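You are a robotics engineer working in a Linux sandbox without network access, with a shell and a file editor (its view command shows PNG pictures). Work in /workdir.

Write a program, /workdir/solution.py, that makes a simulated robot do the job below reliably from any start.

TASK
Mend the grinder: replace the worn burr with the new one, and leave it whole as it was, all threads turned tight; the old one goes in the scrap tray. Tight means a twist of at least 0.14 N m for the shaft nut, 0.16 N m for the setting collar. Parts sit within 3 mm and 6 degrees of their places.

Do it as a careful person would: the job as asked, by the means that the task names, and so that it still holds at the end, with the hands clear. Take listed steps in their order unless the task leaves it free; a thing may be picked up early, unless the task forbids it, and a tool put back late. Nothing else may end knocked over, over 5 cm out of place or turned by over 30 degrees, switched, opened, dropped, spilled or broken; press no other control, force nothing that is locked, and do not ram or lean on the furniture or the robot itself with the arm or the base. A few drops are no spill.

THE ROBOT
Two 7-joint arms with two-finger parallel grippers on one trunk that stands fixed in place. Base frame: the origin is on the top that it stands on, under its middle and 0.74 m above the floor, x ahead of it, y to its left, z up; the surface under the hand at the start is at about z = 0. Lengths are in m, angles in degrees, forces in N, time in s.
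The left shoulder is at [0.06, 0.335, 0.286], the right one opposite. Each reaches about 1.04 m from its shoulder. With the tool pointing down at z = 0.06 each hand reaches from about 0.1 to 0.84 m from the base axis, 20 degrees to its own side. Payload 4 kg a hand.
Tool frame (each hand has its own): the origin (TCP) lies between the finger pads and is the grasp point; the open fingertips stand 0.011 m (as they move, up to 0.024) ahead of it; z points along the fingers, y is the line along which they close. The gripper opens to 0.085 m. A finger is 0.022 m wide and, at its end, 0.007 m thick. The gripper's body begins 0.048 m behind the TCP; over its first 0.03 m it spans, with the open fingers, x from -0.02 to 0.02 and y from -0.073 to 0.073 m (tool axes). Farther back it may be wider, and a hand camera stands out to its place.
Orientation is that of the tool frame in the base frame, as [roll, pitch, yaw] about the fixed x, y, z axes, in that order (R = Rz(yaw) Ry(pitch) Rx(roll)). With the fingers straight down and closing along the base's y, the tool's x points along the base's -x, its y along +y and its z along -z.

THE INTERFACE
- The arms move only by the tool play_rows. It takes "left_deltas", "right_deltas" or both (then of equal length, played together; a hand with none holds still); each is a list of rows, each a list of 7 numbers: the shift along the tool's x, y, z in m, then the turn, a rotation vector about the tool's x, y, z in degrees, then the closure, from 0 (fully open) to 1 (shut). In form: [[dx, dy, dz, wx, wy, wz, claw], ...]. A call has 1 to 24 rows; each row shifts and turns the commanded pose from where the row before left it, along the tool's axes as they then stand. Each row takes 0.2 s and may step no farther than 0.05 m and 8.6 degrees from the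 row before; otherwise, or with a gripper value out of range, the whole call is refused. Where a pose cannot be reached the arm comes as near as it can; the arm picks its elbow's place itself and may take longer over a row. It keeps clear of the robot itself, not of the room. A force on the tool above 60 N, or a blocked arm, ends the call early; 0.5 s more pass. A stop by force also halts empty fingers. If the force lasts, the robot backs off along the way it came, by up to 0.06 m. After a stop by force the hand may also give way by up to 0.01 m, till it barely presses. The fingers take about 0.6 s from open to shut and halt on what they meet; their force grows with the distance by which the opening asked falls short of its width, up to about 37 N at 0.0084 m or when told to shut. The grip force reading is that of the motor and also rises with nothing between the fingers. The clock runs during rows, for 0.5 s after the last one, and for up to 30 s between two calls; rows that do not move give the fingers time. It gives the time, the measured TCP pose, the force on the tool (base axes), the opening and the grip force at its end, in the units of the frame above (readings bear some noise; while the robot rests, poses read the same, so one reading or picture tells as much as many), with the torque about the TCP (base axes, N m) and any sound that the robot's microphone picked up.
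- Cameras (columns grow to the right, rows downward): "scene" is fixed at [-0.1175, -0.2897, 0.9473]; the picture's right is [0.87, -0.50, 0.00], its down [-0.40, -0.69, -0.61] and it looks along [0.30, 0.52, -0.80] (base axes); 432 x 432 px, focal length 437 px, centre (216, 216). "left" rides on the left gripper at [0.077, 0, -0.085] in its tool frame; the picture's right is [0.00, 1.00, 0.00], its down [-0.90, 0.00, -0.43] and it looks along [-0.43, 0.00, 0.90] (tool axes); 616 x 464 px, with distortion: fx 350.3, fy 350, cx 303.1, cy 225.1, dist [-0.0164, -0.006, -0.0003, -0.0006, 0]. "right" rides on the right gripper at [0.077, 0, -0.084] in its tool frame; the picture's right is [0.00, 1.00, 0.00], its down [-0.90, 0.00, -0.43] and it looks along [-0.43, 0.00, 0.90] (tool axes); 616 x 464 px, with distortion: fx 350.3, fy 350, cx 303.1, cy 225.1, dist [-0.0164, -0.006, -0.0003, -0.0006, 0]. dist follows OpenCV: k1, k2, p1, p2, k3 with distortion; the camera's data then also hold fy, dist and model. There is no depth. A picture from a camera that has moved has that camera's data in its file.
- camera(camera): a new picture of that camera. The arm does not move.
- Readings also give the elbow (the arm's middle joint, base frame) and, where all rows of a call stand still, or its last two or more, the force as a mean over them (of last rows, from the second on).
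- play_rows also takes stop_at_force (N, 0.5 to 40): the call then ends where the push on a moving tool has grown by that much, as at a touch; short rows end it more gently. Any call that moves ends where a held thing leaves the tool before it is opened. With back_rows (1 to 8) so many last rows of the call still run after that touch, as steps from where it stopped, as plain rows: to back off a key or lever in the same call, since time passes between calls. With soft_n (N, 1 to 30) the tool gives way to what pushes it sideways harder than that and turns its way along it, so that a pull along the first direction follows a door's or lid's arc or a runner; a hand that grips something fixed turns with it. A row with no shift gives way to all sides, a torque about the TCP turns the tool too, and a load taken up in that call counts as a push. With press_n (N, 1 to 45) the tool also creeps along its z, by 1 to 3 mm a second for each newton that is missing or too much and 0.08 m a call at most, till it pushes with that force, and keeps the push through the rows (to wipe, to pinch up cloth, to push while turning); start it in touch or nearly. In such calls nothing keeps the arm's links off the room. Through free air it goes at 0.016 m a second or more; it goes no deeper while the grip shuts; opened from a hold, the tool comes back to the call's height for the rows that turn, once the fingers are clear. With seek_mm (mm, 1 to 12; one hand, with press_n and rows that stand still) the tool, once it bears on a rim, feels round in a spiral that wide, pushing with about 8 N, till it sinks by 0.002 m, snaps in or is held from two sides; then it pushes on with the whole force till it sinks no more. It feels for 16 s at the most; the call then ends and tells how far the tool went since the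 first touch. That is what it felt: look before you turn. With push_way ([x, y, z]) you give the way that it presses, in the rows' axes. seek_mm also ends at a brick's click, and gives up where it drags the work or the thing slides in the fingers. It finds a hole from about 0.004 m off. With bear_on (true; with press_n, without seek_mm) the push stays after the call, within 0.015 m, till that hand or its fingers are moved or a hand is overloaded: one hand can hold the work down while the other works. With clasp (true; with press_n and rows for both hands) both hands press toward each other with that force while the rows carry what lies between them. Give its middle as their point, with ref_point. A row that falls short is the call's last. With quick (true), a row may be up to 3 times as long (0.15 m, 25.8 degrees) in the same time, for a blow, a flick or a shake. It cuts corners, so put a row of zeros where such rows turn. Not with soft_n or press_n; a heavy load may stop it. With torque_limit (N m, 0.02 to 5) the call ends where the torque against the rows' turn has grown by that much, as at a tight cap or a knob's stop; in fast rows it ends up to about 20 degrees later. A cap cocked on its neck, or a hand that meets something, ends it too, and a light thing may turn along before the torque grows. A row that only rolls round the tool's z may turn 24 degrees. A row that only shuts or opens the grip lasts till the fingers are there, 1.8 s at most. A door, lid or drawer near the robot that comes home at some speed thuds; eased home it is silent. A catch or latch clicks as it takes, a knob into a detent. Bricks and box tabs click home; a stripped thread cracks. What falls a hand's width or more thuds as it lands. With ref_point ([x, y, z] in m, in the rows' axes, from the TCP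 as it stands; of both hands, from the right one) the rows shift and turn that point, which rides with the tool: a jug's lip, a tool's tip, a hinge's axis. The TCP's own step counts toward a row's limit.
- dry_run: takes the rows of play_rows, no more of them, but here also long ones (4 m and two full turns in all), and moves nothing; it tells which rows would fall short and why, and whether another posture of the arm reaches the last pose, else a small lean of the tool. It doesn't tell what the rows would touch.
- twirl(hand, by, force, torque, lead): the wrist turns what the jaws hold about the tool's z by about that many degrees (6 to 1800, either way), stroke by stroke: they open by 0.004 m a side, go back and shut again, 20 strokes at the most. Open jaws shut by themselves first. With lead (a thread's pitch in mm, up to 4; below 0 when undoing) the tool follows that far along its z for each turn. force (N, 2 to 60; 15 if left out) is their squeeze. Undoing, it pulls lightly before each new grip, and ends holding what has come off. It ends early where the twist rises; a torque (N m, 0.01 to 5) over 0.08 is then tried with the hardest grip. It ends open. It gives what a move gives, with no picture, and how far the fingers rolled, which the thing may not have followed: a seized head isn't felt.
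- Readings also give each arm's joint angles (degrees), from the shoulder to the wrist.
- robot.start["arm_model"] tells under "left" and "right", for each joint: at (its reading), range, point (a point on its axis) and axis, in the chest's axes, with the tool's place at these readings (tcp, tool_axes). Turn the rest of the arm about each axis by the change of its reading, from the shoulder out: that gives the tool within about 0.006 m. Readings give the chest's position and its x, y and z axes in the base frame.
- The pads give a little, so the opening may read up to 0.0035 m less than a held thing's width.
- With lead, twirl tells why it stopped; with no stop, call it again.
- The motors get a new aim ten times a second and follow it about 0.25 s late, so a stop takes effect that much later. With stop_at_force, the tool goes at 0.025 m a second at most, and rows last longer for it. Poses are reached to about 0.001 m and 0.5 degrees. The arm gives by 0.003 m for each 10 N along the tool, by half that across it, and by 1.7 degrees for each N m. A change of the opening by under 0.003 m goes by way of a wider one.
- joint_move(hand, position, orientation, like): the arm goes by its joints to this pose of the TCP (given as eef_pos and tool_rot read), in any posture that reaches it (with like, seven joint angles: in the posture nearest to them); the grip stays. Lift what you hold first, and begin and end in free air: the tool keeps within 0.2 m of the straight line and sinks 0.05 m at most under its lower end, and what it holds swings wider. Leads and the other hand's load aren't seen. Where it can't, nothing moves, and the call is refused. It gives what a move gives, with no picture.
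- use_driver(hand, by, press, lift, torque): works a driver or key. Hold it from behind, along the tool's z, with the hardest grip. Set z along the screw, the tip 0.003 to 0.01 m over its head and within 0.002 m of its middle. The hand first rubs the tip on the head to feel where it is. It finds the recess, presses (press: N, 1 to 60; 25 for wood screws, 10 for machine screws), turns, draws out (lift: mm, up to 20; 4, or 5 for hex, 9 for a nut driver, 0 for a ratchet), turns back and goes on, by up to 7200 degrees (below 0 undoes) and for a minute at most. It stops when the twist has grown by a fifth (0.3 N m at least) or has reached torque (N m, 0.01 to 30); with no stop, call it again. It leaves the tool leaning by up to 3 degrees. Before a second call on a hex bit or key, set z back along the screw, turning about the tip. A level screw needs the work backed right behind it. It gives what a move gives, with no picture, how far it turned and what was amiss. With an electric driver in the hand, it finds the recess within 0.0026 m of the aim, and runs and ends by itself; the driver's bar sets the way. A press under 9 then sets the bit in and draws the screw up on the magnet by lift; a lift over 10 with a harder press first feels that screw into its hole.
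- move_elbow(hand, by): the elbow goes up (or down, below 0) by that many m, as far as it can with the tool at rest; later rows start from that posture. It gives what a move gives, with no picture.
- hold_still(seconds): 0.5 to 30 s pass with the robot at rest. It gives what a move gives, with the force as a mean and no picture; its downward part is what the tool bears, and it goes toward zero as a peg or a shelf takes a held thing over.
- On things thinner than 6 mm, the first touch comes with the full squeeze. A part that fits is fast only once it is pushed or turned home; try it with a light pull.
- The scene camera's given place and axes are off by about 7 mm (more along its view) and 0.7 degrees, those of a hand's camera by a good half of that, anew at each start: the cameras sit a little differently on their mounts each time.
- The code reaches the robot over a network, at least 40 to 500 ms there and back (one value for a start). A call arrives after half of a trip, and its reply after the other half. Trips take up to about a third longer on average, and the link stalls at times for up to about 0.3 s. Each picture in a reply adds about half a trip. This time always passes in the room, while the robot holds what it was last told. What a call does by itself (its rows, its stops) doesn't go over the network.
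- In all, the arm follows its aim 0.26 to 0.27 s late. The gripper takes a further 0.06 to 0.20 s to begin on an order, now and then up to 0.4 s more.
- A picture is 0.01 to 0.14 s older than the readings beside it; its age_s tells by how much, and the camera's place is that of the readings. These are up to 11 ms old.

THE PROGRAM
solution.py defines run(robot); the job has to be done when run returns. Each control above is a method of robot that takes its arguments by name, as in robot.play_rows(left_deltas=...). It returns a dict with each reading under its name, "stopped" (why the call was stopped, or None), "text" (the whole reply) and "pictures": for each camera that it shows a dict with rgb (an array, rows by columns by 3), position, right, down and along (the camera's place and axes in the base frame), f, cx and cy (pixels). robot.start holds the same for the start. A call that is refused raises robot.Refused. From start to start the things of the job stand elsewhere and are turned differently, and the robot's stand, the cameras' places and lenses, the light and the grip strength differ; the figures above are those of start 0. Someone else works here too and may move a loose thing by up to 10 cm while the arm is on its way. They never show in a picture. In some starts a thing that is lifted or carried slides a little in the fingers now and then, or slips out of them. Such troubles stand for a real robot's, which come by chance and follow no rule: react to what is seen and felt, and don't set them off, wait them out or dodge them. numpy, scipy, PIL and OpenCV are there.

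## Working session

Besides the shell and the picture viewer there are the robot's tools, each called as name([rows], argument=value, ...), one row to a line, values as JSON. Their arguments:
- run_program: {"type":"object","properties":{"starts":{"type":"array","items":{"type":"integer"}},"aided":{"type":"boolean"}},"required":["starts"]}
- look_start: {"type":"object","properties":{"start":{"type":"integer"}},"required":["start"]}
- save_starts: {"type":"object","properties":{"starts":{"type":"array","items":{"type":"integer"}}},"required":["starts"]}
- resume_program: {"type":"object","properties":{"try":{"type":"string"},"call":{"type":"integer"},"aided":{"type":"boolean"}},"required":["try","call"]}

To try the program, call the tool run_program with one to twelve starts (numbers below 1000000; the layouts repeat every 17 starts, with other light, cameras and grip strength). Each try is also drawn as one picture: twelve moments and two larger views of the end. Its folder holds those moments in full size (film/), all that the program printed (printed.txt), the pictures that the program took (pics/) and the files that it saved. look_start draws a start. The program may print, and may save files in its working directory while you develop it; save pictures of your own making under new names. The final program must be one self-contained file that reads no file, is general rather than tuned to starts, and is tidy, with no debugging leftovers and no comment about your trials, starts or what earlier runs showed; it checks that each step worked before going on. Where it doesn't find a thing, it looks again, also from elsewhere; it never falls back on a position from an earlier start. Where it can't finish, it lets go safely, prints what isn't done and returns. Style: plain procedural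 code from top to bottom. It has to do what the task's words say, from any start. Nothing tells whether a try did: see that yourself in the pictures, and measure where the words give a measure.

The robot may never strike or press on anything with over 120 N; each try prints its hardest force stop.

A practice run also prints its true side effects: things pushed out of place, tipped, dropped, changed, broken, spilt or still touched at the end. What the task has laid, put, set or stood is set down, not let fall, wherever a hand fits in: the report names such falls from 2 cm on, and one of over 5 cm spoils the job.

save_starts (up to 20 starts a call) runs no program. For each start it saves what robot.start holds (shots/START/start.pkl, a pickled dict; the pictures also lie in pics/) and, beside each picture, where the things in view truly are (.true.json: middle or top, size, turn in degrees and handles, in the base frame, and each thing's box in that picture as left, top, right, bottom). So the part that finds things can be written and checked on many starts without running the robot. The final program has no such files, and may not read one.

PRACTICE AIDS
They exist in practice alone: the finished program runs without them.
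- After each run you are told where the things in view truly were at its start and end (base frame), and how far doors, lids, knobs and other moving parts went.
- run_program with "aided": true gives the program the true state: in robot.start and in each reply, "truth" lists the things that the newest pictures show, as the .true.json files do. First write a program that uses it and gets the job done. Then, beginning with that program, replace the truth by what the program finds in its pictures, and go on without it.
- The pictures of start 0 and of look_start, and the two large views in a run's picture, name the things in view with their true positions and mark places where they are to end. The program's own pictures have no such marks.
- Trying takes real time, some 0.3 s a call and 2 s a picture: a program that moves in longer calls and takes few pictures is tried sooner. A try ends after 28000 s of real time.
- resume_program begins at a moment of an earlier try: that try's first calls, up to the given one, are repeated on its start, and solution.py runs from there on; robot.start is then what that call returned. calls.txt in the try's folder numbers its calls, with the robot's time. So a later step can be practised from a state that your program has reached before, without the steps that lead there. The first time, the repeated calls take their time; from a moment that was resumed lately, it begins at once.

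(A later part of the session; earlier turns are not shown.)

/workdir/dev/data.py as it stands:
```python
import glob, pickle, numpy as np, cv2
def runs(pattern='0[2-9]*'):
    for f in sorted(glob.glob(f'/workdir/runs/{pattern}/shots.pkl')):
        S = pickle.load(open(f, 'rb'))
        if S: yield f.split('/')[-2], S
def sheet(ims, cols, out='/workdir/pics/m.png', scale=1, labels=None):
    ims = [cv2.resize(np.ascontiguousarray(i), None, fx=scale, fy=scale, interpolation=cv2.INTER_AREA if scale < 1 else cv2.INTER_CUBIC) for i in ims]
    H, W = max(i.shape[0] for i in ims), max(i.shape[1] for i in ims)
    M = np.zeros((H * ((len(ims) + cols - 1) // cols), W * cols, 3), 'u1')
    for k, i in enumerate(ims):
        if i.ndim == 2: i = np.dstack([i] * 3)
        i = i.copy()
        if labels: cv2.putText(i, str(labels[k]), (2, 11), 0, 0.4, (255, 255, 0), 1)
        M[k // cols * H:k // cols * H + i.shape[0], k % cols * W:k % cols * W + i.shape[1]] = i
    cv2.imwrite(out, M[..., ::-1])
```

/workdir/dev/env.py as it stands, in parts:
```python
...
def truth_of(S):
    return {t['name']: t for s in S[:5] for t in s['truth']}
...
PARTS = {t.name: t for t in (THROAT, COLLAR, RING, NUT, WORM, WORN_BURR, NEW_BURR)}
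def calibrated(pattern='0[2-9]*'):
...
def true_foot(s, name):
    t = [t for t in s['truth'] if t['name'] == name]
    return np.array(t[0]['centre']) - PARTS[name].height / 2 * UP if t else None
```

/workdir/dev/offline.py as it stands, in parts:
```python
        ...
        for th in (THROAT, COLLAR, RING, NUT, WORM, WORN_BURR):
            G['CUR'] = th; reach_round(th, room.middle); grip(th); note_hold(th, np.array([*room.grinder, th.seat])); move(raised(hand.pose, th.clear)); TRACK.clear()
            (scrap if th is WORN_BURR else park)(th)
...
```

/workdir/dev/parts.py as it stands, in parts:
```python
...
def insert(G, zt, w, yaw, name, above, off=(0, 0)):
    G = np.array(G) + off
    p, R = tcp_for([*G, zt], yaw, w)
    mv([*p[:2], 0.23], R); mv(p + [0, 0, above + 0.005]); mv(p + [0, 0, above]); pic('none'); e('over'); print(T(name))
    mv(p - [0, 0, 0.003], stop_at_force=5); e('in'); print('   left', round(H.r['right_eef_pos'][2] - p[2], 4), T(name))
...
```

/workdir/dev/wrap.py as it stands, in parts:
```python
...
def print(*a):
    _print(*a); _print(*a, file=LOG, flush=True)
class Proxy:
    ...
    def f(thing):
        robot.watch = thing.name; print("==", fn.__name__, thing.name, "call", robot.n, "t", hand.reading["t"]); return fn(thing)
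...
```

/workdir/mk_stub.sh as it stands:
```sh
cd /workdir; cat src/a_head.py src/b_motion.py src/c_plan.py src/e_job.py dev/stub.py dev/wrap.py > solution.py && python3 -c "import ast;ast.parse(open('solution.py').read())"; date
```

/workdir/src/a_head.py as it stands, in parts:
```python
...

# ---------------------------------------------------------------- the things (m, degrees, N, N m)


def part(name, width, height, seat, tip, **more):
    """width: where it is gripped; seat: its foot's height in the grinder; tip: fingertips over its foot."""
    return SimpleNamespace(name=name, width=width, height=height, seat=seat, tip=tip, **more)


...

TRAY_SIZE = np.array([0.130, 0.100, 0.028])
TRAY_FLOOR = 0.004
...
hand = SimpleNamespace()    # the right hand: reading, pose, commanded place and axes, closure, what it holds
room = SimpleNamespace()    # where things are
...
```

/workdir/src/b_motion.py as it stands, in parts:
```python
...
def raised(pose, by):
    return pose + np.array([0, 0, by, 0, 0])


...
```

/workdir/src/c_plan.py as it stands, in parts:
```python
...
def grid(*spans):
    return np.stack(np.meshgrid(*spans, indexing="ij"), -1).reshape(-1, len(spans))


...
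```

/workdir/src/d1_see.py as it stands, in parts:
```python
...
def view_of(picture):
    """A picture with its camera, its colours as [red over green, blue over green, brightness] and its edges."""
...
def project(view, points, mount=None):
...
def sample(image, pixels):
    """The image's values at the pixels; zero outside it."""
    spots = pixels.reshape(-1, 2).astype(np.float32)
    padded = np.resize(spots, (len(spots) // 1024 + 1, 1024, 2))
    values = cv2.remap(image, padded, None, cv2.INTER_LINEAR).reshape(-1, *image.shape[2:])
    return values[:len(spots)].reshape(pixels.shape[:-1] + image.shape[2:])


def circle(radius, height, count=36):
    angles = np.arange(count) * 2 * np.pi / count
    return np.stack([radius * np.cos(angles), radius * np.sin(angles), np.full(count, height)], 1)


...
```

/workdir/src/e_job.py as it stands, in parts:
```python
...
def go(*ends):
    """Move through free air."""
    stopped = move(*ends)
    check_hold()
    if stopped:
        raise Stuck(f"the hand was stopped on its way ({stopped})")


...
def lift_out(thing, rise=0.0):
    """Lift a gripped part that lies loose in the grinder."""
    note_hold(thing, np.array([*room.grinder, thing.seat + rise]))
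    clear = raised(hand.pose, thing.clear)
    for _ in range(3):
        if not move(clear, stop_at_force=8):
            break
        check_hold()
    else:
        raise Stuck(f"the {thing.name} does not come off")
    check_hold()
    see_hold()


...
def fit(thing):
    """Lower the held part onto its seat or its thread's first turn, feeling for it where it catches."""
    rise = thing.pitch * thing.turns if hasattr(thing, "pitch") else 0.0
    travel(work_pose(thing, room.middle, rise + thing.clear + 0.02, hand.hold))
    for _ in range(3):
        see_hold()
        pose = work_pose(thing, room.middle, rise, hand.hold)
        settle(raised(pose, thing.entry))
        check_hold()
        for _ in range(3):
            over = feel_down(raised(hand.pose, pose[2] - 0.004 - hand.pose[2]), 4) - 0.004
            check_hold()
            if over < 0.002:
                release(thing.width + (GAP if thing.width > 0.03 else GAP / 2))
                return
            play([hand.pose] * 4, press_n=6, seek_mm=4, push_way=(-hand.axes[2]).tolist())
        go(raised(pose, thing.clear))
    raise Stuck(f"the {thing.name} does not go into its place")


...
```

View /workdir/pics/m.png

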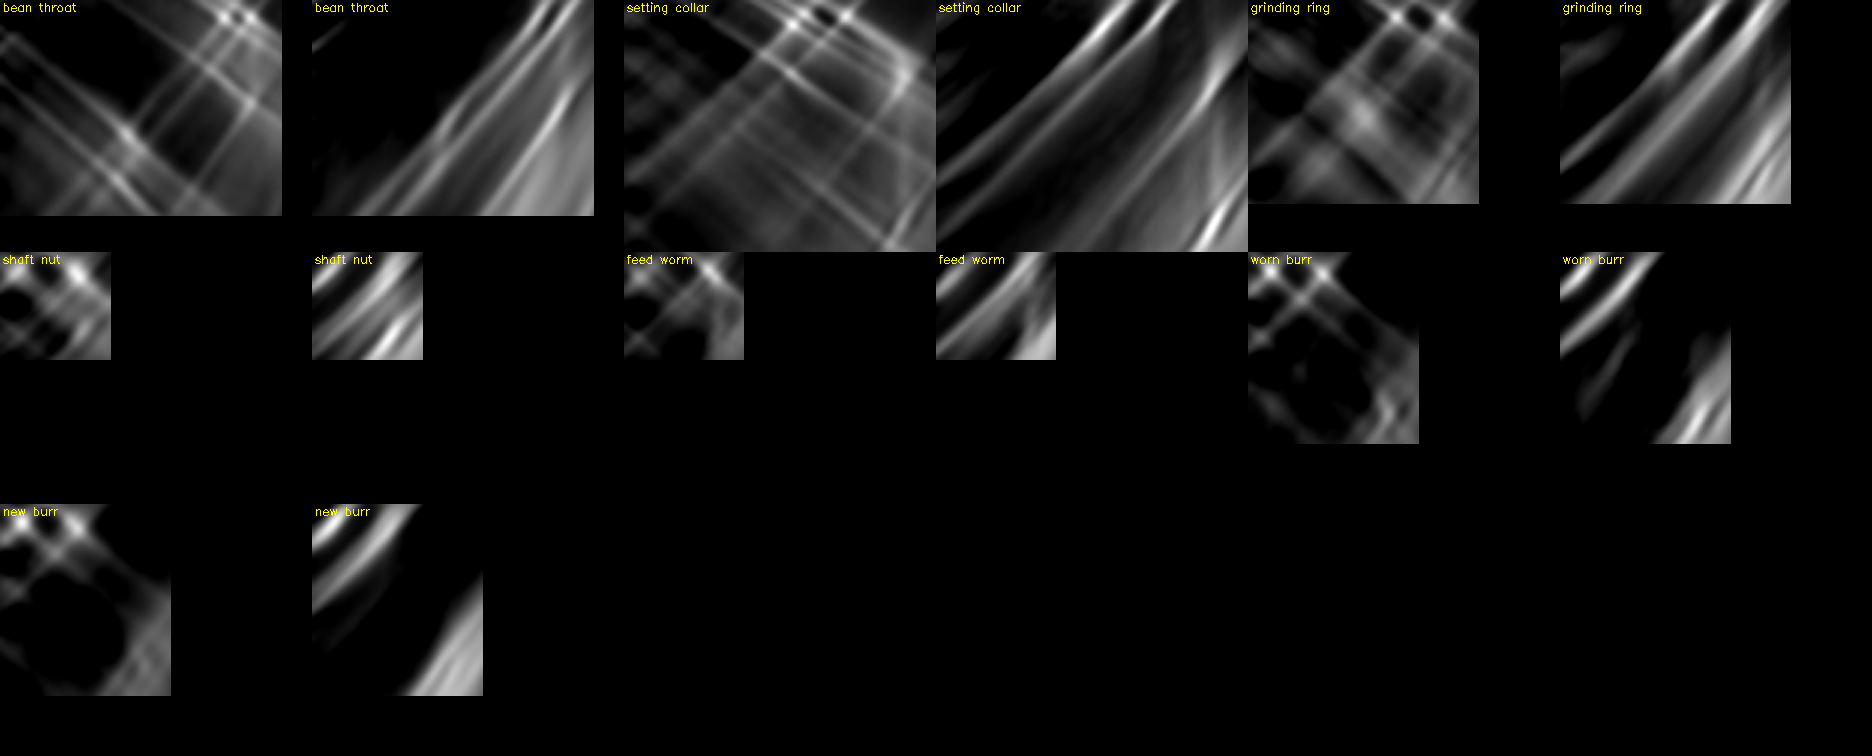

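```bash
cd /workdir && python3 - <<'E'
s=open('src/a_head.py').read()
a=s.index('def part('); b=s.index('TRAY_SIZE')
s=s[:a]+'''# width: where a part is gripped; tip: the fingertips over its foot; seat: its foot's height in the grinder;
# entry: how far over the seat its foot first meets the grinder; rims: its round edges as radius, height and
# whether they show all round; hue: its top face's colour.
THROAT = SimpleNamespace(
    name="bean throat", width=0.054, radius=0.027, height=0.030, tip=0.017, seat=0.122, entry=0.024, hue="black",
    rims=[(0.0269, 0.0303, True), (0.0242, 0.0303, True), (0.0146, 0.011, True), (0.0269, 0.016, False)])
COLLAR = SimpleNamespace(
    name="setting collar", width=0.059, radius=0.030, height=0.036, tip=0.011, seat=0.094, entry=0.024, hue="red",
    rims=[(0.0242, 0.0363, True), (0.0187, 0.036, True), (0.0298, 0.0265, True), (0.0296, 0.002, False)],
    pitch=0.002, turns=3.0, twist=0.26)
RING = SimpleNamespace(
    name="grinding ring", width=0.044, radius=0.022, height=0.028, tip=0.014, seat=0.092, entry=0.030, hue="grey",
    rims=[(0.0216, 0.0283, True), (0.0167, 0.0283, True), (0.022, 0.0015, False)])
NUT = SimpleNamespace(
    name="shaft nut", width=0.020, radius=0.010, height=0.012, tip=0.0035, seat=0.130, entry=0.010, hue="yellow",
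    rims=[(0.0098, 0.0118, True), (0.0037, 0.012, True), (0.0098, 0.002, False)],
    pitch=0.001, turns=4.9, twist=0.22)
WORM = SimpleNamespace(
    name="feed worm", width=0.022, radius=0.011, height=0.012, tip=0.0035, seat=0.118, entry=0.027, hue="grey",
    rims=[(0.0104, 0.012, True), (0.0035, 0.012, True), (0.0115, 0.0, False)])
NEW_BURR = SimpleNamespace(
    name="new burr", width=0.018, radius=0.016, height=0.026, tip=0.0192, seat=0.092, entry=0.053, hue="grey",
    rims=[(0.0093, 0.026, True), (0.0041, 0.026, True), (0.0158, 0.0012, False)])
WORN_BURR = SimpleNamespace(**{**vars(NEW_BURR), "name": "worn burr", "hue": "rust"})
SHAFT_RIMS = [(0.0098, 0.142, True), (0.0035, 0.142, True), (0.0268, 0.152, True)]    # of the whole grinder
CLEAR = 0.160           # a carried part's foot is over the whole grinder at this height

'''+s[b:]
s=s.replace("degrees, N, N m)\n\n\n","degrees, N, N m)\n")
open('src/a_head.py','w').write(s)
s=open('src/e_job.py').read()
s=s.replace("clear = raised(hand.pose, thing.clear)","clear = raised(hand.pose, CLEAR - thing.seat - rise)")
s=s.replace("rise + thing.clear + 0.02, hand.hold","CLEAR + 0.02 - thing.seat, hand.hold")
s=s.replace("go(raised(pose, thing.clear))","go(raised(pose, CLEAR - thing.seat - rise))")
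open('src/e_job.py','w').write(s)
E
sed -i 's/th.clear/(CLEAR - th.seat)/g' dev/offline.py
cat > /tmp/c.py <<'E'
import sys; sys.path.insert(0,'/workdir/dev')
from env import *
np.set_printoptions(suppress=True,linewidth=200,precision=2)
acc={}
for n,S in calibrated():
    T=truth_of(S)
    v=view_of(S[1]['pic']); P=grid(np.arange(.15,.4,.01),np.arange(-.38,-.2,.01),[0]); mat=np.median(sample(v.colour,project(v,P)),0)
    print(n,'mat',mat,'sd',sample(v.colour,project(v,P)).std(0))
    def add(k,v,P):
        px=project(v,P); c=sample(v.colour,px); c=c[c[:,2]>0]
        if len(c): acc.setdefault(k,[]).append(np.median(c,0)-mat)
    for s in S:
        v=view_of(s['pic'])
        if s['tag'].startswith(('find','hold')):
            name=s['tag'][5:]; th=PARTS[name]; f=true_foot(s,name)
            if f is None or np.linalg.norm(f[:2]-s['pose'][:2])>0.02: continue
            add(s['tag'],v,f+circle((th.rims[0][0]+th.rims[1][0])/2,th.height))
            if s['tag'][0]=='f' and th is not WORN_BURR and f[2]<0.002: add('mat round',v,f+circle(th.radius+.012,0))
        elif s['tag'] in('survey','calibrate'):
            names=[t['name'] for t in s['truth']]
            if 'new burr' in names and s['tag']=='survey': add('far burr',v,true_foot(s,'new burr')+circle(.0067,.026))
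            if 'scrap' in names: add('tray',v,np.array(T['scrap']['top'])+circle(.02,0))
            if 'shaft nut' in names: add('far nut',v,[*room.grinder,0]+circle(.0067,.142))
            if s is S[2]: add('mat far',v,np.array([0.02,-.17,0])+circle(.02,0)); add('floor',v,np.array([-.22,.1,0])+circle(.02,0))
for k,A in sorted(acc.items()):
    A=np.array(A); d=A[:,1]-A[:,0]; print(k.ljust(20),len(A),'min',A.min(0),'med',np.median(A,0),'max',A.max(0),'b-r',d.min().round(2),d.max().round(2))
E
python3 /tmp/c.py
```

```text
026_start0 mat [-0.12  0.13  4.87] sd [0.01 0.01 0.08]
027_start106 mat [-0.11  0.1   4.58] sd [0.01 0.01 0.06]
027_start109 mat [-0.17  0.18  4.69] sd [0.13 0.31 0.15]
027_start110 mat [-0.13  0.19  4.76] sd [0.01 0.01 0.06]
027_start112 mat [-0.13  0.12  4.74] sd [0.01 0.01 0.07]
029_start120 mat [-0.11  0.08  4.94] sd [0.01 0.01 0.08]
029_start121 mat [-0.09  0.08  4.58] sd [0.01 0.01 0.09]
029_start122 mat [-0.09  0.12  4.77] sd [0.01 0.01 0.07]
029_start124 mat [-0.16  0.15  4.61] sd [0.01 0.01 0.07]
029_start125 mat [-0.13  0.14  4.55] sd [0.01 0.01 0.08]
029_start126 mat [-0.06  0.07  4.69] sd [0.13 0.32 0.17]
029_start128 mat [-0.11  0.11  4.95] sd [0.02 0.02 0.77]
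029_start130 mat [-0.11  0.11  5.  ] sd [0.01 0.01 0.07]
029_start131 mat [-0.08  0.08  4.92] sd [0.01 0.01 0.06]
029_start132 mat [-0.07  0.06  4.41] sd [0.01 0.01 0.05]
029_start133 mat [-0.13  0.14  4.91] sd [0.04 0.1  0.09]
029_start134 mat [-0.08  0.07  4.61] sd [0.01 0.01 0.08]
far burr             70 min [ 0.07 -0.16 -1.2 ] med [ 0.13 -0.11 -0.15] max [ 0.16 -0.08  0.79] b-r -0.31 -0.15
far nut              105 min [ 0.14 -1.22 -0.97] med [ 0.37 -1.03  0.2 ] max [ 0.43 -0.16  1.06] b-r -1.65 -0.32
find bean throat     31 min [ 0.12 -0.11 -1.1 ] med [ 0.14 -0.09 -0.89] max [ 0.16 -0.08 -0.61] b-r -0.27 -0.21
find feed worm       7 min [ 0.16 -0.21  0.29] med [ 0.16 -0.2   0.42] max [ 0.17 -0.19  0.48] b-r -0.38 -0.35
find grinding ring   8 min [ 0.13 -0.11 -0.26] med [ 0.14 -0.1  -0.08] max [ 0.14 -0.09  0.66] b-r -0.25 -0.22
find new burr        27 min [ 0.13 -0.17 -0.55] med [ 0.16 -0.14 -0.3 ] max [ 0.2  -0.11  0.46] b-r -0.35 -0.24
find setting collar  8 min [ 0.95 -0.23  0.01] med [ 1.08 -0.21  0.15] max [ 1.16 -0.18  0.24] b-r -1.39 -1.13
find shaft nut       8 min [ 0.37 -1.18 -0.41] med [ 0.4  -1.13 -0.2 ] max [ 0.41 -1.05  0.41] b-r -1.58 -1.42
find worn burr       4 min [ 0.56 -0.67 -0.51] med [ 0.57 -0.66 -0.39] max [ 0.57 -0.65 -0.26] b-r -1.25 -1.21
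floor                17 min [ 0.17 -0.18 -0.27] med [ 0.17 -0.18  0.  ] max [ 0.18 -0.17  0.21] b-r -0.36 -0.33
hold bean throat     48 min [ 0.13 -0.12 -1.58] med [ 0.15 -0.1  -1.27] max [ 0.17 -0.09 -0.91] b-r -0.28 -0.22
hold feed worm       12 min [ 0.16 -0.22 -0.58] med [ 0.17 -0.2  -0.3 ] max [ 0.18 -0.18 -0.07] b-r -0.4 -0.34
hold grinding ring   13 min [ 0.13 -0.11 -0.64] med [ 0.14 -0.1  -0.4 ] max [ 0.15 -0.09  0.63] b-r -0.26 -0.22
hold new burr        14 min [ 0.06 -0.18 -0.81] med [ 0.16 -0.13 -0.44] max [ 0.2  -0.07  0.88] b-r -0.38 -0.13
hold setting collar  13 min [ 0.69 -0.19 -0.36] med [ 0.82 -0.17 -0.21] max [ 1.03 -0.14  0.08] b-r -1.22 -0.84
hold shaft nut       13 min [ 0.36 -1.15 -0.66] med [ 0.39 -0.98  0.07] max [ 0.41 -0.93  0.42] b-r -1.55 -1.3
hold worn burr       8 min [ 0.56 -0.64 -1.26] med [ 0.57 -0.61 -0.99] max [ 0.61 -0.59 -0.62] b-r -1.25 -1.16
mat far              17 min [ 0.01 -0.02 -0.03] med [ 0.01 -0.01  0.17] max [ 0.02 -0.01  0.3 ] b-r -0.05 -0.02
mat round            78 min [-0.03 -0.02 -0.6 ] med [-0.    0.   -0.24] max [0.03 0.02 0.09] b-r -0.04 0.05
tray                 91 min [ 0.35 -1.21  0.21] med [ 0.39 -1.06  0.42] max [ 0.41 -0.77  0.74] b-r -1.6 -1.12
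```

```bash
cd /workdir && ls -la . src dev runs | head -100 && cat src/a_head.py src/b_motion.py
```

```text
.:
total 68
drwxr-xr-x  8 agent agent  4096 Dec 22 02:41 .
drwxr-xr-x 22 root  root   4096 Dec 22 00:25 ..
drwxr-xr-x  2 agent agent  4096 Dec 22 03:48 dev
-rw-r--r--  1 agent agent   183 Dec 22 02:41 mk_stub.sh
drwxr-xr-x  2 agent agent  4096 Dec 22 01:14 pics
drwxr-xr-x 45 agent agent  4096 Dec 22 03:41 runs
drwxr-xr-x 23 agent agent  4096 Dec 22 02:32 shots
-rw-r--r--  1 agent agent 32560 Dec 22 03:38 solution.py
drwxr-xr-x  2 agent agent  4096 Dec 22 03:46 src
drwxr-xr-x  3 agent agent  4096 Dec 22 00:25 start0

dev:
total 64
drwxr-xr-x 2 agent agent 4096 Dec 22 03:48 .
drwxr-xr-x 8 agent agent 4096 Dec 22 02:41 ..
-rw-r--r-- 1 agent agent  899 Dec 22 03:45 data.py
-rw-r--r-- 1 agent agent  773 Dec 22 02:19 e1.py
-rw-r--r-- 1 agent agent 1594 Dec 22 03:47 env.py
-rw-r--r-- 1 agent agent 5808 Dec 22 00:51 lib.py
-rw-r--r-- 1 agent agent  646 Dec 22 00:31 mont.py
-rw-r--r-- 1 agent agent 2903 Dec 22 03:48 offline.py
-rw-r--r-- 1 agent agent 3202 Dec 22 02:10 parts.py
-rw-r--r-- 1 agent agent 3140 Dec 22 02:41 stub.py
-rw-r--r-- 1 agent agent  879 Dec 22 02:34 survey_test.py
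-rw-r--r-- 1 agent agent 1556 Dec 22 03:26 t_reach.py
-rw-r--r-- 1 agent agent  563 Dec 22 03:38 t_short.py
-rw-r--r-- 1 agent agent 1699 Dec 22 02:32 top.py
-rw-r--r-- 1 agent agent 1803 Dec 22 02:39 wrap.py

runs:
total 180
drwxr-xr-x 45 agent agent 4096 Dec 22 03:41 .
drwxr-xr-x  8 agent agent 4096 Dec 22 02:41 ..
drwxr-xr-x  4 agent agent 4096 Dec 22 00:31 002_start0
drwxr-xr-x  4 agent agent 4096 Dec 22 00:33 003_start14
drwxr-xr-x  4 agent agent 4096 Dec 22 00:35 004_start8
drwxr-xr-x  4 agent agent 4096 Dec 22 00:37 005_start8
drwxr-xr-x  4 agent agent 4096 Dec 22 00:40 006_start8
drwxr-xr-x  4 agent agent 4096 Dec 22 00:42 007_start0
drwxr-xr-x  4 agent agent 4096 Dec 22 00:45 008_start0
drwxr-xr-x  4 agent agent 4096 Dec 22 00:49 009_start0
drwxr-xr-x  3 agent agent 4096 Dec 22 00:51 010_start0
drwxr-xr-x  4 agent agent 4096 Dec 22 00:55 011_start0
drwxr-xr-x  4 agent agent 4096 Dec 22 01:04 012_start0
drwxr-xr-x  4 agent agent 4096 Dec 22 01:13 013_start0
drwxr-xr-x  4 agent agent 4096 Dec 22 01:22 014_start0
drwxr-xr-x  3 agent agent 4096 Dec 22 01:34 015_start0
drwxr-xr-x  4 agent agent 4096 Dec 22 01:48 016_start0
drwxr-xr-x  4 agent agent 4096 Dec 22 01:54 017_start0
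drwxr-xr-x  4 agent agent 4096 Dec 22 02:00 018_start0
drwxr-xr-x  4 agent agent 4096 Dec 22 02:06 019_start0
drwxr-xr-x  4 agent agent 4096 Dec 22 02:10 020_start0
drwxr-xr-x  4 agent agent 4096 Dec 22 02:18 021_start0
drwxr-xr-x  4 agent agent 4096 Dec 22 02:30 022_start0
drwxr-xr-x  4 agent agent 4096 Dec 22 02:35 024_start10
drwxr-xr-x  4 agent agent 4096 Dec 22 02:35 024_start4
drwxr-xr-x  4 agent agent 4096 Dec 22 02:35 024_start7
drwxr-xr-x  4 agent agent 4096 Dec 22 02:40 025_start0
drwxr-xr-x  4 agent agent 4096 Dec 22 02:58 026_start0
drwxr-xr-x  4 agent agent 4096 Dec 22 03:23 027_start106
drwxr-xr-x  4 agent agent 4096 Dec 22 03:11 027_start109
drwxr-xr-x  4 agent agent 4096 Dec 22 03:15 027_start110
drwxr-xr-x  4 agent agent 4096 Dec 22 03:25 027_start112
drwxr-xr-x  4 agent agent 4096 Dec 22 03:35 028_start110
drwxr-xr-x  4 agent agent 4096 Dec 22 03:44 029_start120
drwxr-xr-x  4 agent agent 4096 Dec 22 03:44 029_start121
drwxr-xr-x  4 agent agent 4096 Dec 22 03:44 029_start122
drwxr-xr-x  4 agent agent 4096 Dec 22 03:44 029_start124
drwxr-xr-x  4 agent agent 4096 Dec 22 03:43 029_start125
drwxr-xr-x  4 agent agent 4096 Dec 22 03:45 029_start126
drwxr-xr-x  4 agent agent 4096 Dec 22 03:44 029_start128
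drwxr-xr-x  4 agent agent 4096 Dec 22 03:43 029_start130
drwxr-xr-x  4 agent agent 4096 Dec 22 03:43 029_start131
drwxr-xr-x  4 agent agent 4096 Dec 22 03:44 029_start132
drwxr-xr-x  4 agent agent 4096 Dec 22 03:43 029_start133
drwxr-xr-x  4 agent agent 4096 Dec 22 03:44 029_start134

src:
total 52
drwxr-xr-x 2 agent agent  4096 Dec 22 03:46 .
drwxr-xr-x 8 agent agent  4096 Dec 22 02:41 ..
-rw-r--r-- 1 agent agent  3114 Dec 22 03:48 a_head.py
-rw-r--r-- 1 agent agent  5537 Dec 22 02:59 b_motion.py
-rw-r--r-- 1 agent agent  6305 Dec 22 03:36 c_plan.py
-rw-r--r-- 1 agent agent  4498 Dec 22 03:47 d1_see.py
-rw-r--r-- 1 agent agent 13221 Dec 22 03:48 e_job.py
"""Replace the worn burr of the grinder with the new one."""
from types import SimpleNamespace

import cv2
import numpy as np
from scipy.optimize import least_squares
from scipy.spatial import cKDTree
from scipy.spatial.transform import Rotation

# ---------------------------------------------------------------- the things (m, degrees, N, N m)
# width: where a part is gripped; tip: the fingertips over its foot; seat: its foot's height in the grinder;
# entry: how far over the seat its foot first meets the grinder; rims: its round edges as radius, height and
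# whether they show all round; hue: its top face's colour.
THROAT = SimpleNamespace(
    name="bean throat", width=0.054, radius=0.027, height=0.030, tip=0.017, seat=0.122, entry=0.024, hue="black",
    rims=[(0.0269, 0.0303, True), (0.0242, 0.0303, True), (0.0146, 0.011, True), (0.0269, 0.016, False)])
COLLAR = SimpleNamespace(
    name="setting collar", width=0.059, radius=0.030, height=0.036, tip=0.011, seat=0.094, entry=0.024, hue="red",
    rims=[(0.0242, 0.0363, True), (0.0187, 0.036, True), (0.0298, 0.0265, True), (0.0296, 0.002, False)],
    pitch=0.002, turns=3.0, twist=0.26)
RING = SimpleNamespace(
    name="grinding ring", width=0.044, radius=0.022, height=0.028, tip=0.014, seat=0.092, entry=0.030, hue="grey",
    rims=[(0.0216, 0.0283, True), (0.0167, 0.0283, True), (0.022, 0.0015, False)])
NUT = SimpleNamespace(
    name="shaft nut", width=0.020, radius=0.010, height=0.012, tip=0.0035, seat=0.130, entry=0.010, hue="yellow",
    rims=[(0.0098, 0.0118, True), (0.0037, 0.012, True), (0.0098, 0.002, False)],
    pitch=0.001, turns=4.9, twist=0.22)
WORM = SimpleNamespace(
    name="feed worm", width=0.022, radius=0.011, height=0.012, tip=0.0035, seat=0.118, entry=0.027, hue="grey",
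    rims=[(0.0104, 0.012, True), (0.0035, 0.012, True), (0.0115, 0.0, False)])
NEW_BURR = SimpleNamespace(
    name="new burr", width=0.018, radius=0.016, height=0.026, tip=0.0192, seat=0.092, entry=0.053, hue="grey",
    rims=[(0.0093, 0.026, True), (0.0041, 0.026, True), (0.0158, 0.0012, False)])
WORN_BURR = SimpleNamespace(**{**vars(NEW_BURR), "name": "worn burr", "hue": "rust"})
SHAFT_RIMS = [(0.0098, 0.142, True), (0.0035, 0.142, True), (0.0268, 0.152, True)]    # of the whole grinder
CLEAR = 0.160           # a carried part's foot is over the whole grinder at this height

TRAY_SIZE = np.array([0.130, 0.100, 0.028])
TRAY_FLOOR = 0.004
LEAFLET_SIZE = np.array([0.193, 0.420, 0.265])
LEAFLET_RUN = 0.15      # how far its board leans back

LEAN = 10.0             # the hand leans towards its camera, so that it can work beside the other arm's foot
GAP = 0.020             # the fingers open this much wider than a part
HOVER = 0.045           # the hand looks at a part from this far over its grip
UP = np.array([0.0, 0.0, 1.0])

robot = None
hand = SimpleNamespace()    # the right hand: reading, pose, commanded place and axes, closure, what it holds
room = SimpleNamespace()    # where things are


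class Stuck(Exception):
    """A step that can't be done."""


class Lost(Exception):
    """The part has left the fingers."""


# ---------------------------------------------------------------- moving the right hand
# A pose is [x, y, z, yaw, lean]; the yaw is not wrapped, as it stands for the wrist's winding.

def axes_of(pose):
    return Rotation.from_euler("yz", np.asarray(pose)[..., [4, 3]], degrees=True).as_matrix() * [1, -1, -1]


def measured(side="right"):
    turn = Rotation.from_euler("xyz", hand.reading[side + "_tool_rot"], degrees=True)
    return np.array(hand.reading[side + "_eef_pos"]), turn.as_matrix()


def raised(pose, by):
    return pose + np.array([0, 0, by, 0, 0])


def closure(opening):
    return float(np.clip(1 - opening / 0.085, 0, 1))


def tip_ahead(opening):
    """How far the fingertips stand ahead of the TCP: they swing on links as they close."""
    return np.sqrt(0.057 ** 2 - (opening / 2 - 0.0055) ** 2) - 0.0324


def take_measured_pose():
    hand.place, hand.axes = measured()
    _, lean, yaw = Rotation.from_matrix(hand.axes).as_euler("xyz", degrees=True)
    hand.pose = np.array([*hand.place, hand.pose[3] + (yaw - hand.pose[3] + 180) % 360 - 180, lean])


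def rows_through(poses, claws):
    rows, place, axes = [], hand.place, hand.axes
    for pose, claw in zip(poses, claws):
        turn = Rotation.from_matrix(axes.T @ axes_of(pose)).as_rotvec(degrees=True)
        rows.append([*(axes.T @ (pose[:3] - place)).tolist(), *turn.tolist(), claw])
        place, axes = pose[:3], axes_of(pose)
    return rows


def play(poses, claws=None, **options):
    """Go through the poses, one a row; returns why the hand was stopped, or None."""
    claws = claws or [hand.claw] * len(poses)
    for first in range(0, len(poses), 24):
        rows = rows_through(poses[first:first + 24], claws[first:])
        hand.reading = robot.play_rows(right_deltas=rows, **options)
        hand.pose, hand.claw = poses[first + len(rows) - 1], rows[-1][6]
        place, axes = measured()
        if hand.reading["stopped"] or "press_n" in options or np.linalg.norm(place - hand.pose[:3]) > 0.012:
            take_measured_pose()
            return hand.reading["stopped"] or "fell short"
        # The commanded pose creeps from call to call: draw its estimate towards the reading, less the arm's give.
        give = axes @ (axes.T @ hand.reading["right_contact_force"] * [0.00015, 0.00015, 0.0003])
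        off = Rotation.from_matrix(axes @ axes_of(hand.pose).T).as_rotvec(degrees=True)
        off -= 1.7 * np.array(hand.reading["right_torque"])
        hand.place = hand.pose[:3] + 0.4 * (place - give - hand.pose[:3])
        hand.axes = Rotation.from_rotvec(0.4 * off, degrees=True).as_matrix() @ axes_of(hand.pose)
    return None


def between(start, ends, step, turn):
    poses = []
    for end in ends:
        change = end - start
        count = int(np.ceil(max(np.linalg.norm(change[:3]) / step, np.linalg.norm(change[3:]) / turn, 0.5)))
        poses += [start + change * (i + 1) / count for i in range(count)]
        start = end
    return poses


def move(*ends, **options):
    return play(between(hand.pose, ends, 0.025 if hand.part else 0.036, 7.0), **options)


def settle(pose):
    """Go to the pose and correct until the hand is well within a millimetre of it."""
    for _ in range(4):
        stopped = move(pose)
        if stopped or np.linalg.norm(measured()[0] - pose[:3]) < 0.0007:
            return stopped
    return None


def set_opening(opening):
    play([hand.pose], [closure(opening)])


def reachable(ends):
    poses = between(hand.pose, ends, 0.5, 45.0)
    return "fall short" not in robot.dry_run(right_deltas=rows_through(poses, [hand.claw] * len(poses)))["text"]


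def usual_hold(thing, lean=LEAN):
    """How a part sits in the fingers: its foot's middle in the tool's axes, and the lean that keeps it upright."""
    pad = np.array([0, 0, tip_ahead(thing.width) - 0.005])
    return pad - axes_of([0, 0, 0, 0, lean]).T @ UP * (thing.tip + 0.005), lean


def pose_for(hold, foot, yaw):
    """The pose that has a part, held in this way, upright with its foot at that place."""
    return np.array([*(foot - axes_of([0, 0, 0, yaw, hold[1]]) @ hold[0]), yaw, hold[1]])


def stow_left_arm():
    """Swing the left arm out to its own side, where it leaves the grinder free."""
    model = robot.start["arm_model"]["left"]
    angles = [-85.0, 15.0, 0.0, 70.0, 0.0, 95.0, -95.0]
    turn, shift = np.eye(3), np.array(robot.start["chest position"])
    for axis, point, now, angle in zip(model["axis"], model["point"], model["at"], angles):
        joint = Rotation.from_rotvec(np.array(axis) / np.linalg.norm(axis) * (angle - now), degrees=True).as_matrix()
        shift, turn = shift + turn @ (point - joint @ point), turn @ joint
    goal, goal_axes = shift + turn @ model["tcp"], turn @ np.array(model["tool_axes"]).T
    place, axes = measured("left")
    rows = []
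    for end in ([min(place[0], 0.33), place[1], 0.45], [0.33, max(place[1], 0.6), 0.45], goal):
        count = int(np.linalg.norm(end - place) / 0.04) + 1
        rows += [[*(axes.T @ (end - place) / count).tolist(), 0, 0, 0, 0]] * count
        place = np.array(end)
    for first in range(0, len(rows), 24):
        hand.reading = robot.play_rows(left_deltas=rows[first:first + 24])
    orientation = Rotation.from_matrix(goal_axes).as_euler("xyz", degrees=True).tolist()
    hand.reading = robot.joint_move(hand="left", position=goal.tolist(), orientation=orientation, like=angles)
    if np.linalg.norm(measured("left")[0] - goal) > 0.05:
        raise Stuck("the left arm did not get out of the way")
```

```bash
cd /workdir && cat src/c_plan.py src/d1_see.py
```

```text
# ---------------------------------------------------------------- keeping clear of the room

def flat_turn(yaw):
    return Rotation.from_euler("z", yaw, degrees=True).as_matrix()


def grid(*spans):
    return np.stack(np.meshgrid(*spans, indexing="ij"), -1).reshape(-1, len(spans))


def post_points(centre, radius, top):
    polar = grid(np.linspace(0, 2 * np.pi, int(radius * 1200), endpoint=False), np.arange(top, 0, -0.006))
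    wall = np.stack([np.cos(polar[:, 0]) * radius, np.sin(polar[:, 0]) * radius, polar[:, 1]], 1)
    lid = wall[wall[:, 2] == top]
    return np.vstack([wall] + [lid * [k, k, 1] for k in (0, 0.25, 0.5, 0.75)]) + [centre[0], centre[1], 0]


def mast_points():
    """The robot's own mast between the arms: its foot, its bracket and its pole, which leans back."""
    pole = post_points((0, 0), 0.02, 0.75)
    pole[:, 0] -= 0.26 * (pole[:, 2] - 0.1)
    bracket = grid(np.linspace(-0.125, 0.076, 34), np.linspace(-0.028, 0.028, 10), [0.08, 0.09, 0.1])
    return np.vstack([post_points((0, 0), 0.05, 0.06), bracket, pole[pole[:, 2] > 0.1]])


def tray_points(tray):
    box = grid(np.linspace(-0.5, 0.5, 27), np.linspace(-0.5, 0.5, 21), [0.5, 1.0])
    return (box[np.abs(box[:, :2]).max(1) == 0.5] * TRAY_SIZE) @ flat_turn(tray[2]).T + [tray[0], tray[1], 0]


def leaflet_points(leaflet):
    """Its board and its foot plate; leaflet is x, y of the middle of its front edge, and its yaw."""
    unit = grid(np.linspace(0, 1, 36), np.linspace(-0.5, 0.5, 50))[:, [0, 1, 0]]
    shape = np.vstack([unit * [LEAFLET_RUN, *LEAFLET_SIZE[1:]], unit * [*LEAFLET_SIZE[:2], 0] + 0.004 * UP])
    return shape @ flat_turn(leaflet[2]).T + [leaflet[0], leaflet[1], 0]


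def obstacles(without=None):
    """Points on all that stands about, but for the given part, or the grinder."""
    points = [mast_points(), post_points((0.06, 0.33), 0.047, 0.33), post_points((0.06, -0.33), 0.047, 0.33)]
    if room.grinder is not None and without != "grinder":
        points += [post_points(room.grinder, 0.055, 0.092), post_points(room.grinder, 0.030, 0.152)]
    if room.leaflet is not None:
        points.append(leaflet_points(room.leaflet))
    if room.tray is not None:
        points.append(tray_points(room.tray))
    points += [post_points(foot, thing.radius, foot[2] + thing.height)
               for name, (thing, foot) in room.loose.items() if name != without]
    return cKDTree(np.vstack(points))


def hand_balls(opening):
    """The hand, its camera and what it holds as balls [x, y, z, radius] in the tool's axes."""
    tip, side = tip_ahead(opening), opening / 2
    half = [[0.006, side + 0.004, tip - 0.005, 0.006], [-0.006, side + 0.004, tip - 0.005, 0.006],
            [0, side + 0.006, tip - 0.02, 0.012], [0, side + 0.010, tip - 0.04, 0.014],
            [0, side + 0.014, tip - 0.06, 0.017], [0, 0.042 + side / 4, -0.062, 0.021],
            [0, 0.02, -0.066, 0.022], [0, 0.04, -0.09, 0.022], [0.055, 0.025, -0.17, 0.025]]
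    balls = half + [[x, -y, z, r] for x, y, z, r in half]
    balls += [[0, 0, -0.118, 0.040], [0, 0, -0.16, 0.047], [0, 0, -0.22, 0.047], [0, 0, -0.28, 0.047],
              [0.083, 0, -0.097, 0.033], [0.05, 0, -0.125, 0.025]]
    if hand.part:
        balls.append([*(hand.hold[0] - [0, 0, hand.part.radius / 2]), hand.part.radius * 1.1])
    return np.array(balls)


def clearance(poses, opening, tree):
    """The least distance between the hand in any of these poses and the things or the wall."""
    balls = hand_balls(opening)
    centres = balls[:, :3] @ axes_of(poses).transpose(0, 2, 1) + poses[:, None, :3]
    distance = tree.query(centres, distance_upper_bound=0.08)[0]
    return float((np.minimum(distance, room.wall - centres[..., 0]) - balls[:, 3]).min())


def within_reach(poses):
    """A quick test that the wrist is neither too near the shoulder nor too far, and not wound to its end."""
    wrists = poses[:, :3] - 0.31 * axes_of(poses)[:, :, 2] - [0.06, -0.335, 0.286]
    spans, headings = np.linalg.norm(wrists, axis=1), np.degrees(np.arctan2(wrists[:, 1], wrists[:, 0]))
    return spans.min() > 0.25 and spans.max() < 0.715 and np.abs(poses[:, 3] - headings).max() < 200


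def route_to(goal, then=()):
    """Up, across and down to the goal, as low as is clear, such that the poses after it can follow."""
    tree, opening, start = obstacles(), hand.reading["right_grip_width"], hand.pose
    if np.linalg.norm((goal - start)[:2]) < 0.005 and abs(goal[3] - start[3]) < 5:
        return [goal]
    tests = 0
    for wanted in (0.015, 0.003):
        for level in np.arange(min(start[2], goal[2]), 0.47, 0.02):
            first, last = raised(start, max(level - start[2], 0)), raised(goal, max(level - goal[2], 0))
            ways = [[first, last]] + [[first, np.array([*corner, *(first[2:] + last[2:]) / 2]), last]
                                      for corner in grid([0.09, 0.14, 0.19, 0.25], [0.13, 0.05, -0.03, -0.11])]
            for way in sorted(ways, key=lambda way: np.linalg.norm(np.diff(way, axis=0)[:, :2], axis=1).sum()):
                steps = np.array([first, *between(first, way[1:], 0.015, 8.0)])
                if within_reach(steps) and clearance(steps, opening, tree) >= wanted:
                    if reachable(way + [goal, *then]):
                        return way + [goal]
                    tests += 1
                    if tests == 6:
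                        return None
    return None


def travel(goal):
    way = route_to(goal)
    if way is None:
        raise Stuck("no clear way for the hand")
    go(*way)


def rate_pose(pose, opening, tree):
    """The cost of working at this pose, come at from above; infinite where it can't be."""
    poses = np.array([raised(pose, by) for by in (0, 0.02, 0.04, 0.07, 0.1, 0.14)])
    if not within_reach(poses[:3]):
        return np.inf
    gap = clearance(poses, opening, tree)
    return np.inf if gap < 0.002 else 10 * max(0.02 - gap, 0)


def first_route(choices, hover, most=14):
    """Of (cost, pose, ...) choices, the cheapest that the hand can get to: the choice and the way to over it."""
    for choice in sorted((c for c in choices if c[0] < np.inf), key=lambda c: c[0])[:most]:
        way = route_to(raised(choice[1], hover), then=[choice[1]])
        if way:
            return choice, way
    return None, None


# ---------------------------------------------------------------- pictures of the right hand's camera

def view_of(picture):
    """A picture with its camera, its colours as [red over green, blue over green, brightness] and its edges."""
    view = SimpleNamespace(position=np.array(picture["position"]), dist=picture["dist"],
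                           axes=np.array([picture["right"], picture["down"], picture["along"]]).T,
                           focal=np.array([picture["f"], picture["fy"]]), centre=np.array([picture["cx"], picture["cy"]]))
    light = np.log(cv2.GaussianBlur(picture["rgb"].astype(np.float32), (0, 0), 0.8) + 8)
    view.colour = np.dstack([light[..., 0] - light[..., 1], light[..., 2] - light[..., 1], light.max(2)])
    dx, dy = (cv2.Scharr(light, -1, *way) / 32 for way in ((1, 0), (0, 1)))
    strength = (dx * dx + dy * dy).sum(2)
    crest = strength / (cv2.dilate(strength, np.ones((3, 3), np.uint8)) + 1e-9)
    doubled = np.dstack([(dx * dx - dy * dy).sum(2), (2 * dx * dy).sum(2)])
    view.edges = cv2.GaussianBlur(doubled * (crest / (strength + 0.03 ** 2))[..., None], (0, 0), 0.6)
    return view


def look():
    return view_of(robot.camera(camera="right")["pictures"]["right"])


def camera_of(view, mount=None):
    """The camera's place and axes, corrected by how it really sits on the hand."""
    mount = room.mount if mount is None else mount
    position = view.position + room.shift + view.axes @ mount[:3]
    return position, view.axes @ Rotation.from_rotvec(mount[3:]).as_matrix()


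def project(view, points, mount=None):
    position, axes = camera_of(view, mount)
    local = (points - position) @ axes
    flat = local[..., :2] / np.maximum(local[..., 2:], 0.005)
    square = np.minimum((flat ** 2).sum(-1, keepdims=True), 2)
    k1, k2, p1, p2, k3 = view.dist
    scale = 1 + square * (k1 + square * (k2 + square * k3)) + 2 * flat @ [[p2], [p1]]
    return view.centre + view.focal * (flat * scale + square * [p2, p1])


def sample(image, pixels):
    """The image's values at the pixels; zero outside it."""
    spots = pixels.reshape(-1, 2).astype(np.float32)
    padded = np.resize(spots, (len(spots) // 1024 + 1, 1024, 2))
    values = cv2.remap(image, padded, None, cv2.INTER_LINEAR).reshape(-1, *image.shape[2:])
    return values[:len(spots)].reshape(pixels.shape[:-1] + image.shape[2:])


def circle(radius, height, count=36):
    angles = np.arange(count) * 2 * np.pi / count
    return np.stack([radius * np.cos(angles), radius * np.sin(angles), np.full(count, height)], 1)


def rim_score(view, rims, feet, turn=np.eye(3)):
    """How well the picture's edges bear out a round part with its foot at each of these places, from 0 to 1.

    A rim is a radius, a height, and whether it is seen all round or only on the side that faces the camera."""
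    eyes = (camera_of(view)[0] - feet) @ turn
    total = count = 0
    for radius, height, all_round in rims:
        ring = circle(radius, height)
        pixels = project(view, feet[:, None] + ring @ turn.T)
        along = np.roll(pixels, 1, 1) - np.roll(pixels, -1, 1)
        x, y, edges = along[..., 0], along[..., 1], sample(view.edges, pixels)
        agreement = ((y * y - x * x) * edges[..., 0] - 2 * x * y * edges[..., 1]) / (x * x + y * y + 1e-9)
        seen = all_round | (eyes[:, :2] @ ring[:, :2].T > radius ** 2)
        total, count = total + (agreement * seen).sum(1), count + seen.sum(1)
    return total / count


def best_foot(view, rims, guess, reach, step=0.0008):
    """The place near the guess, at its height, where the rims fit best, and its score."""
    for reach, step in ((reach, step), (step, step / 4)):
        span = np.arange(-reach, reach + step / 2, step)
        feet = guess + grid(span, span, [0])
        scores = rim_score(view, rims, feet)
        guess = feet[scores.argmax()]
    return guess, scores.max()


def fit_mount(sightings):
    """From views of the shaft's end and its pixel in each, work out how the camera sits and where the shaft is."""
    def misfit(unknown):
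        top = np.array([*unknown[6:], NUT.seat + NUT.height])
        errors = [(project(view, top, unknown[:6]) - pixel) / 0.5 for view, pixel in sightings]
        return np.concatenate([*errors, unknown[:3] / 0.004, unknown[3:6] / np.radians(0.3)])

    best = least_squares(misfit, np.array([*room.mount, *room.grinder]), loss="soft_l1", x_scale=0.001)
    room.mount, room.grinder = best.x[:6], best.x[6:]
    return np.abs(best.fun[:-6]).max() * 0.5
```

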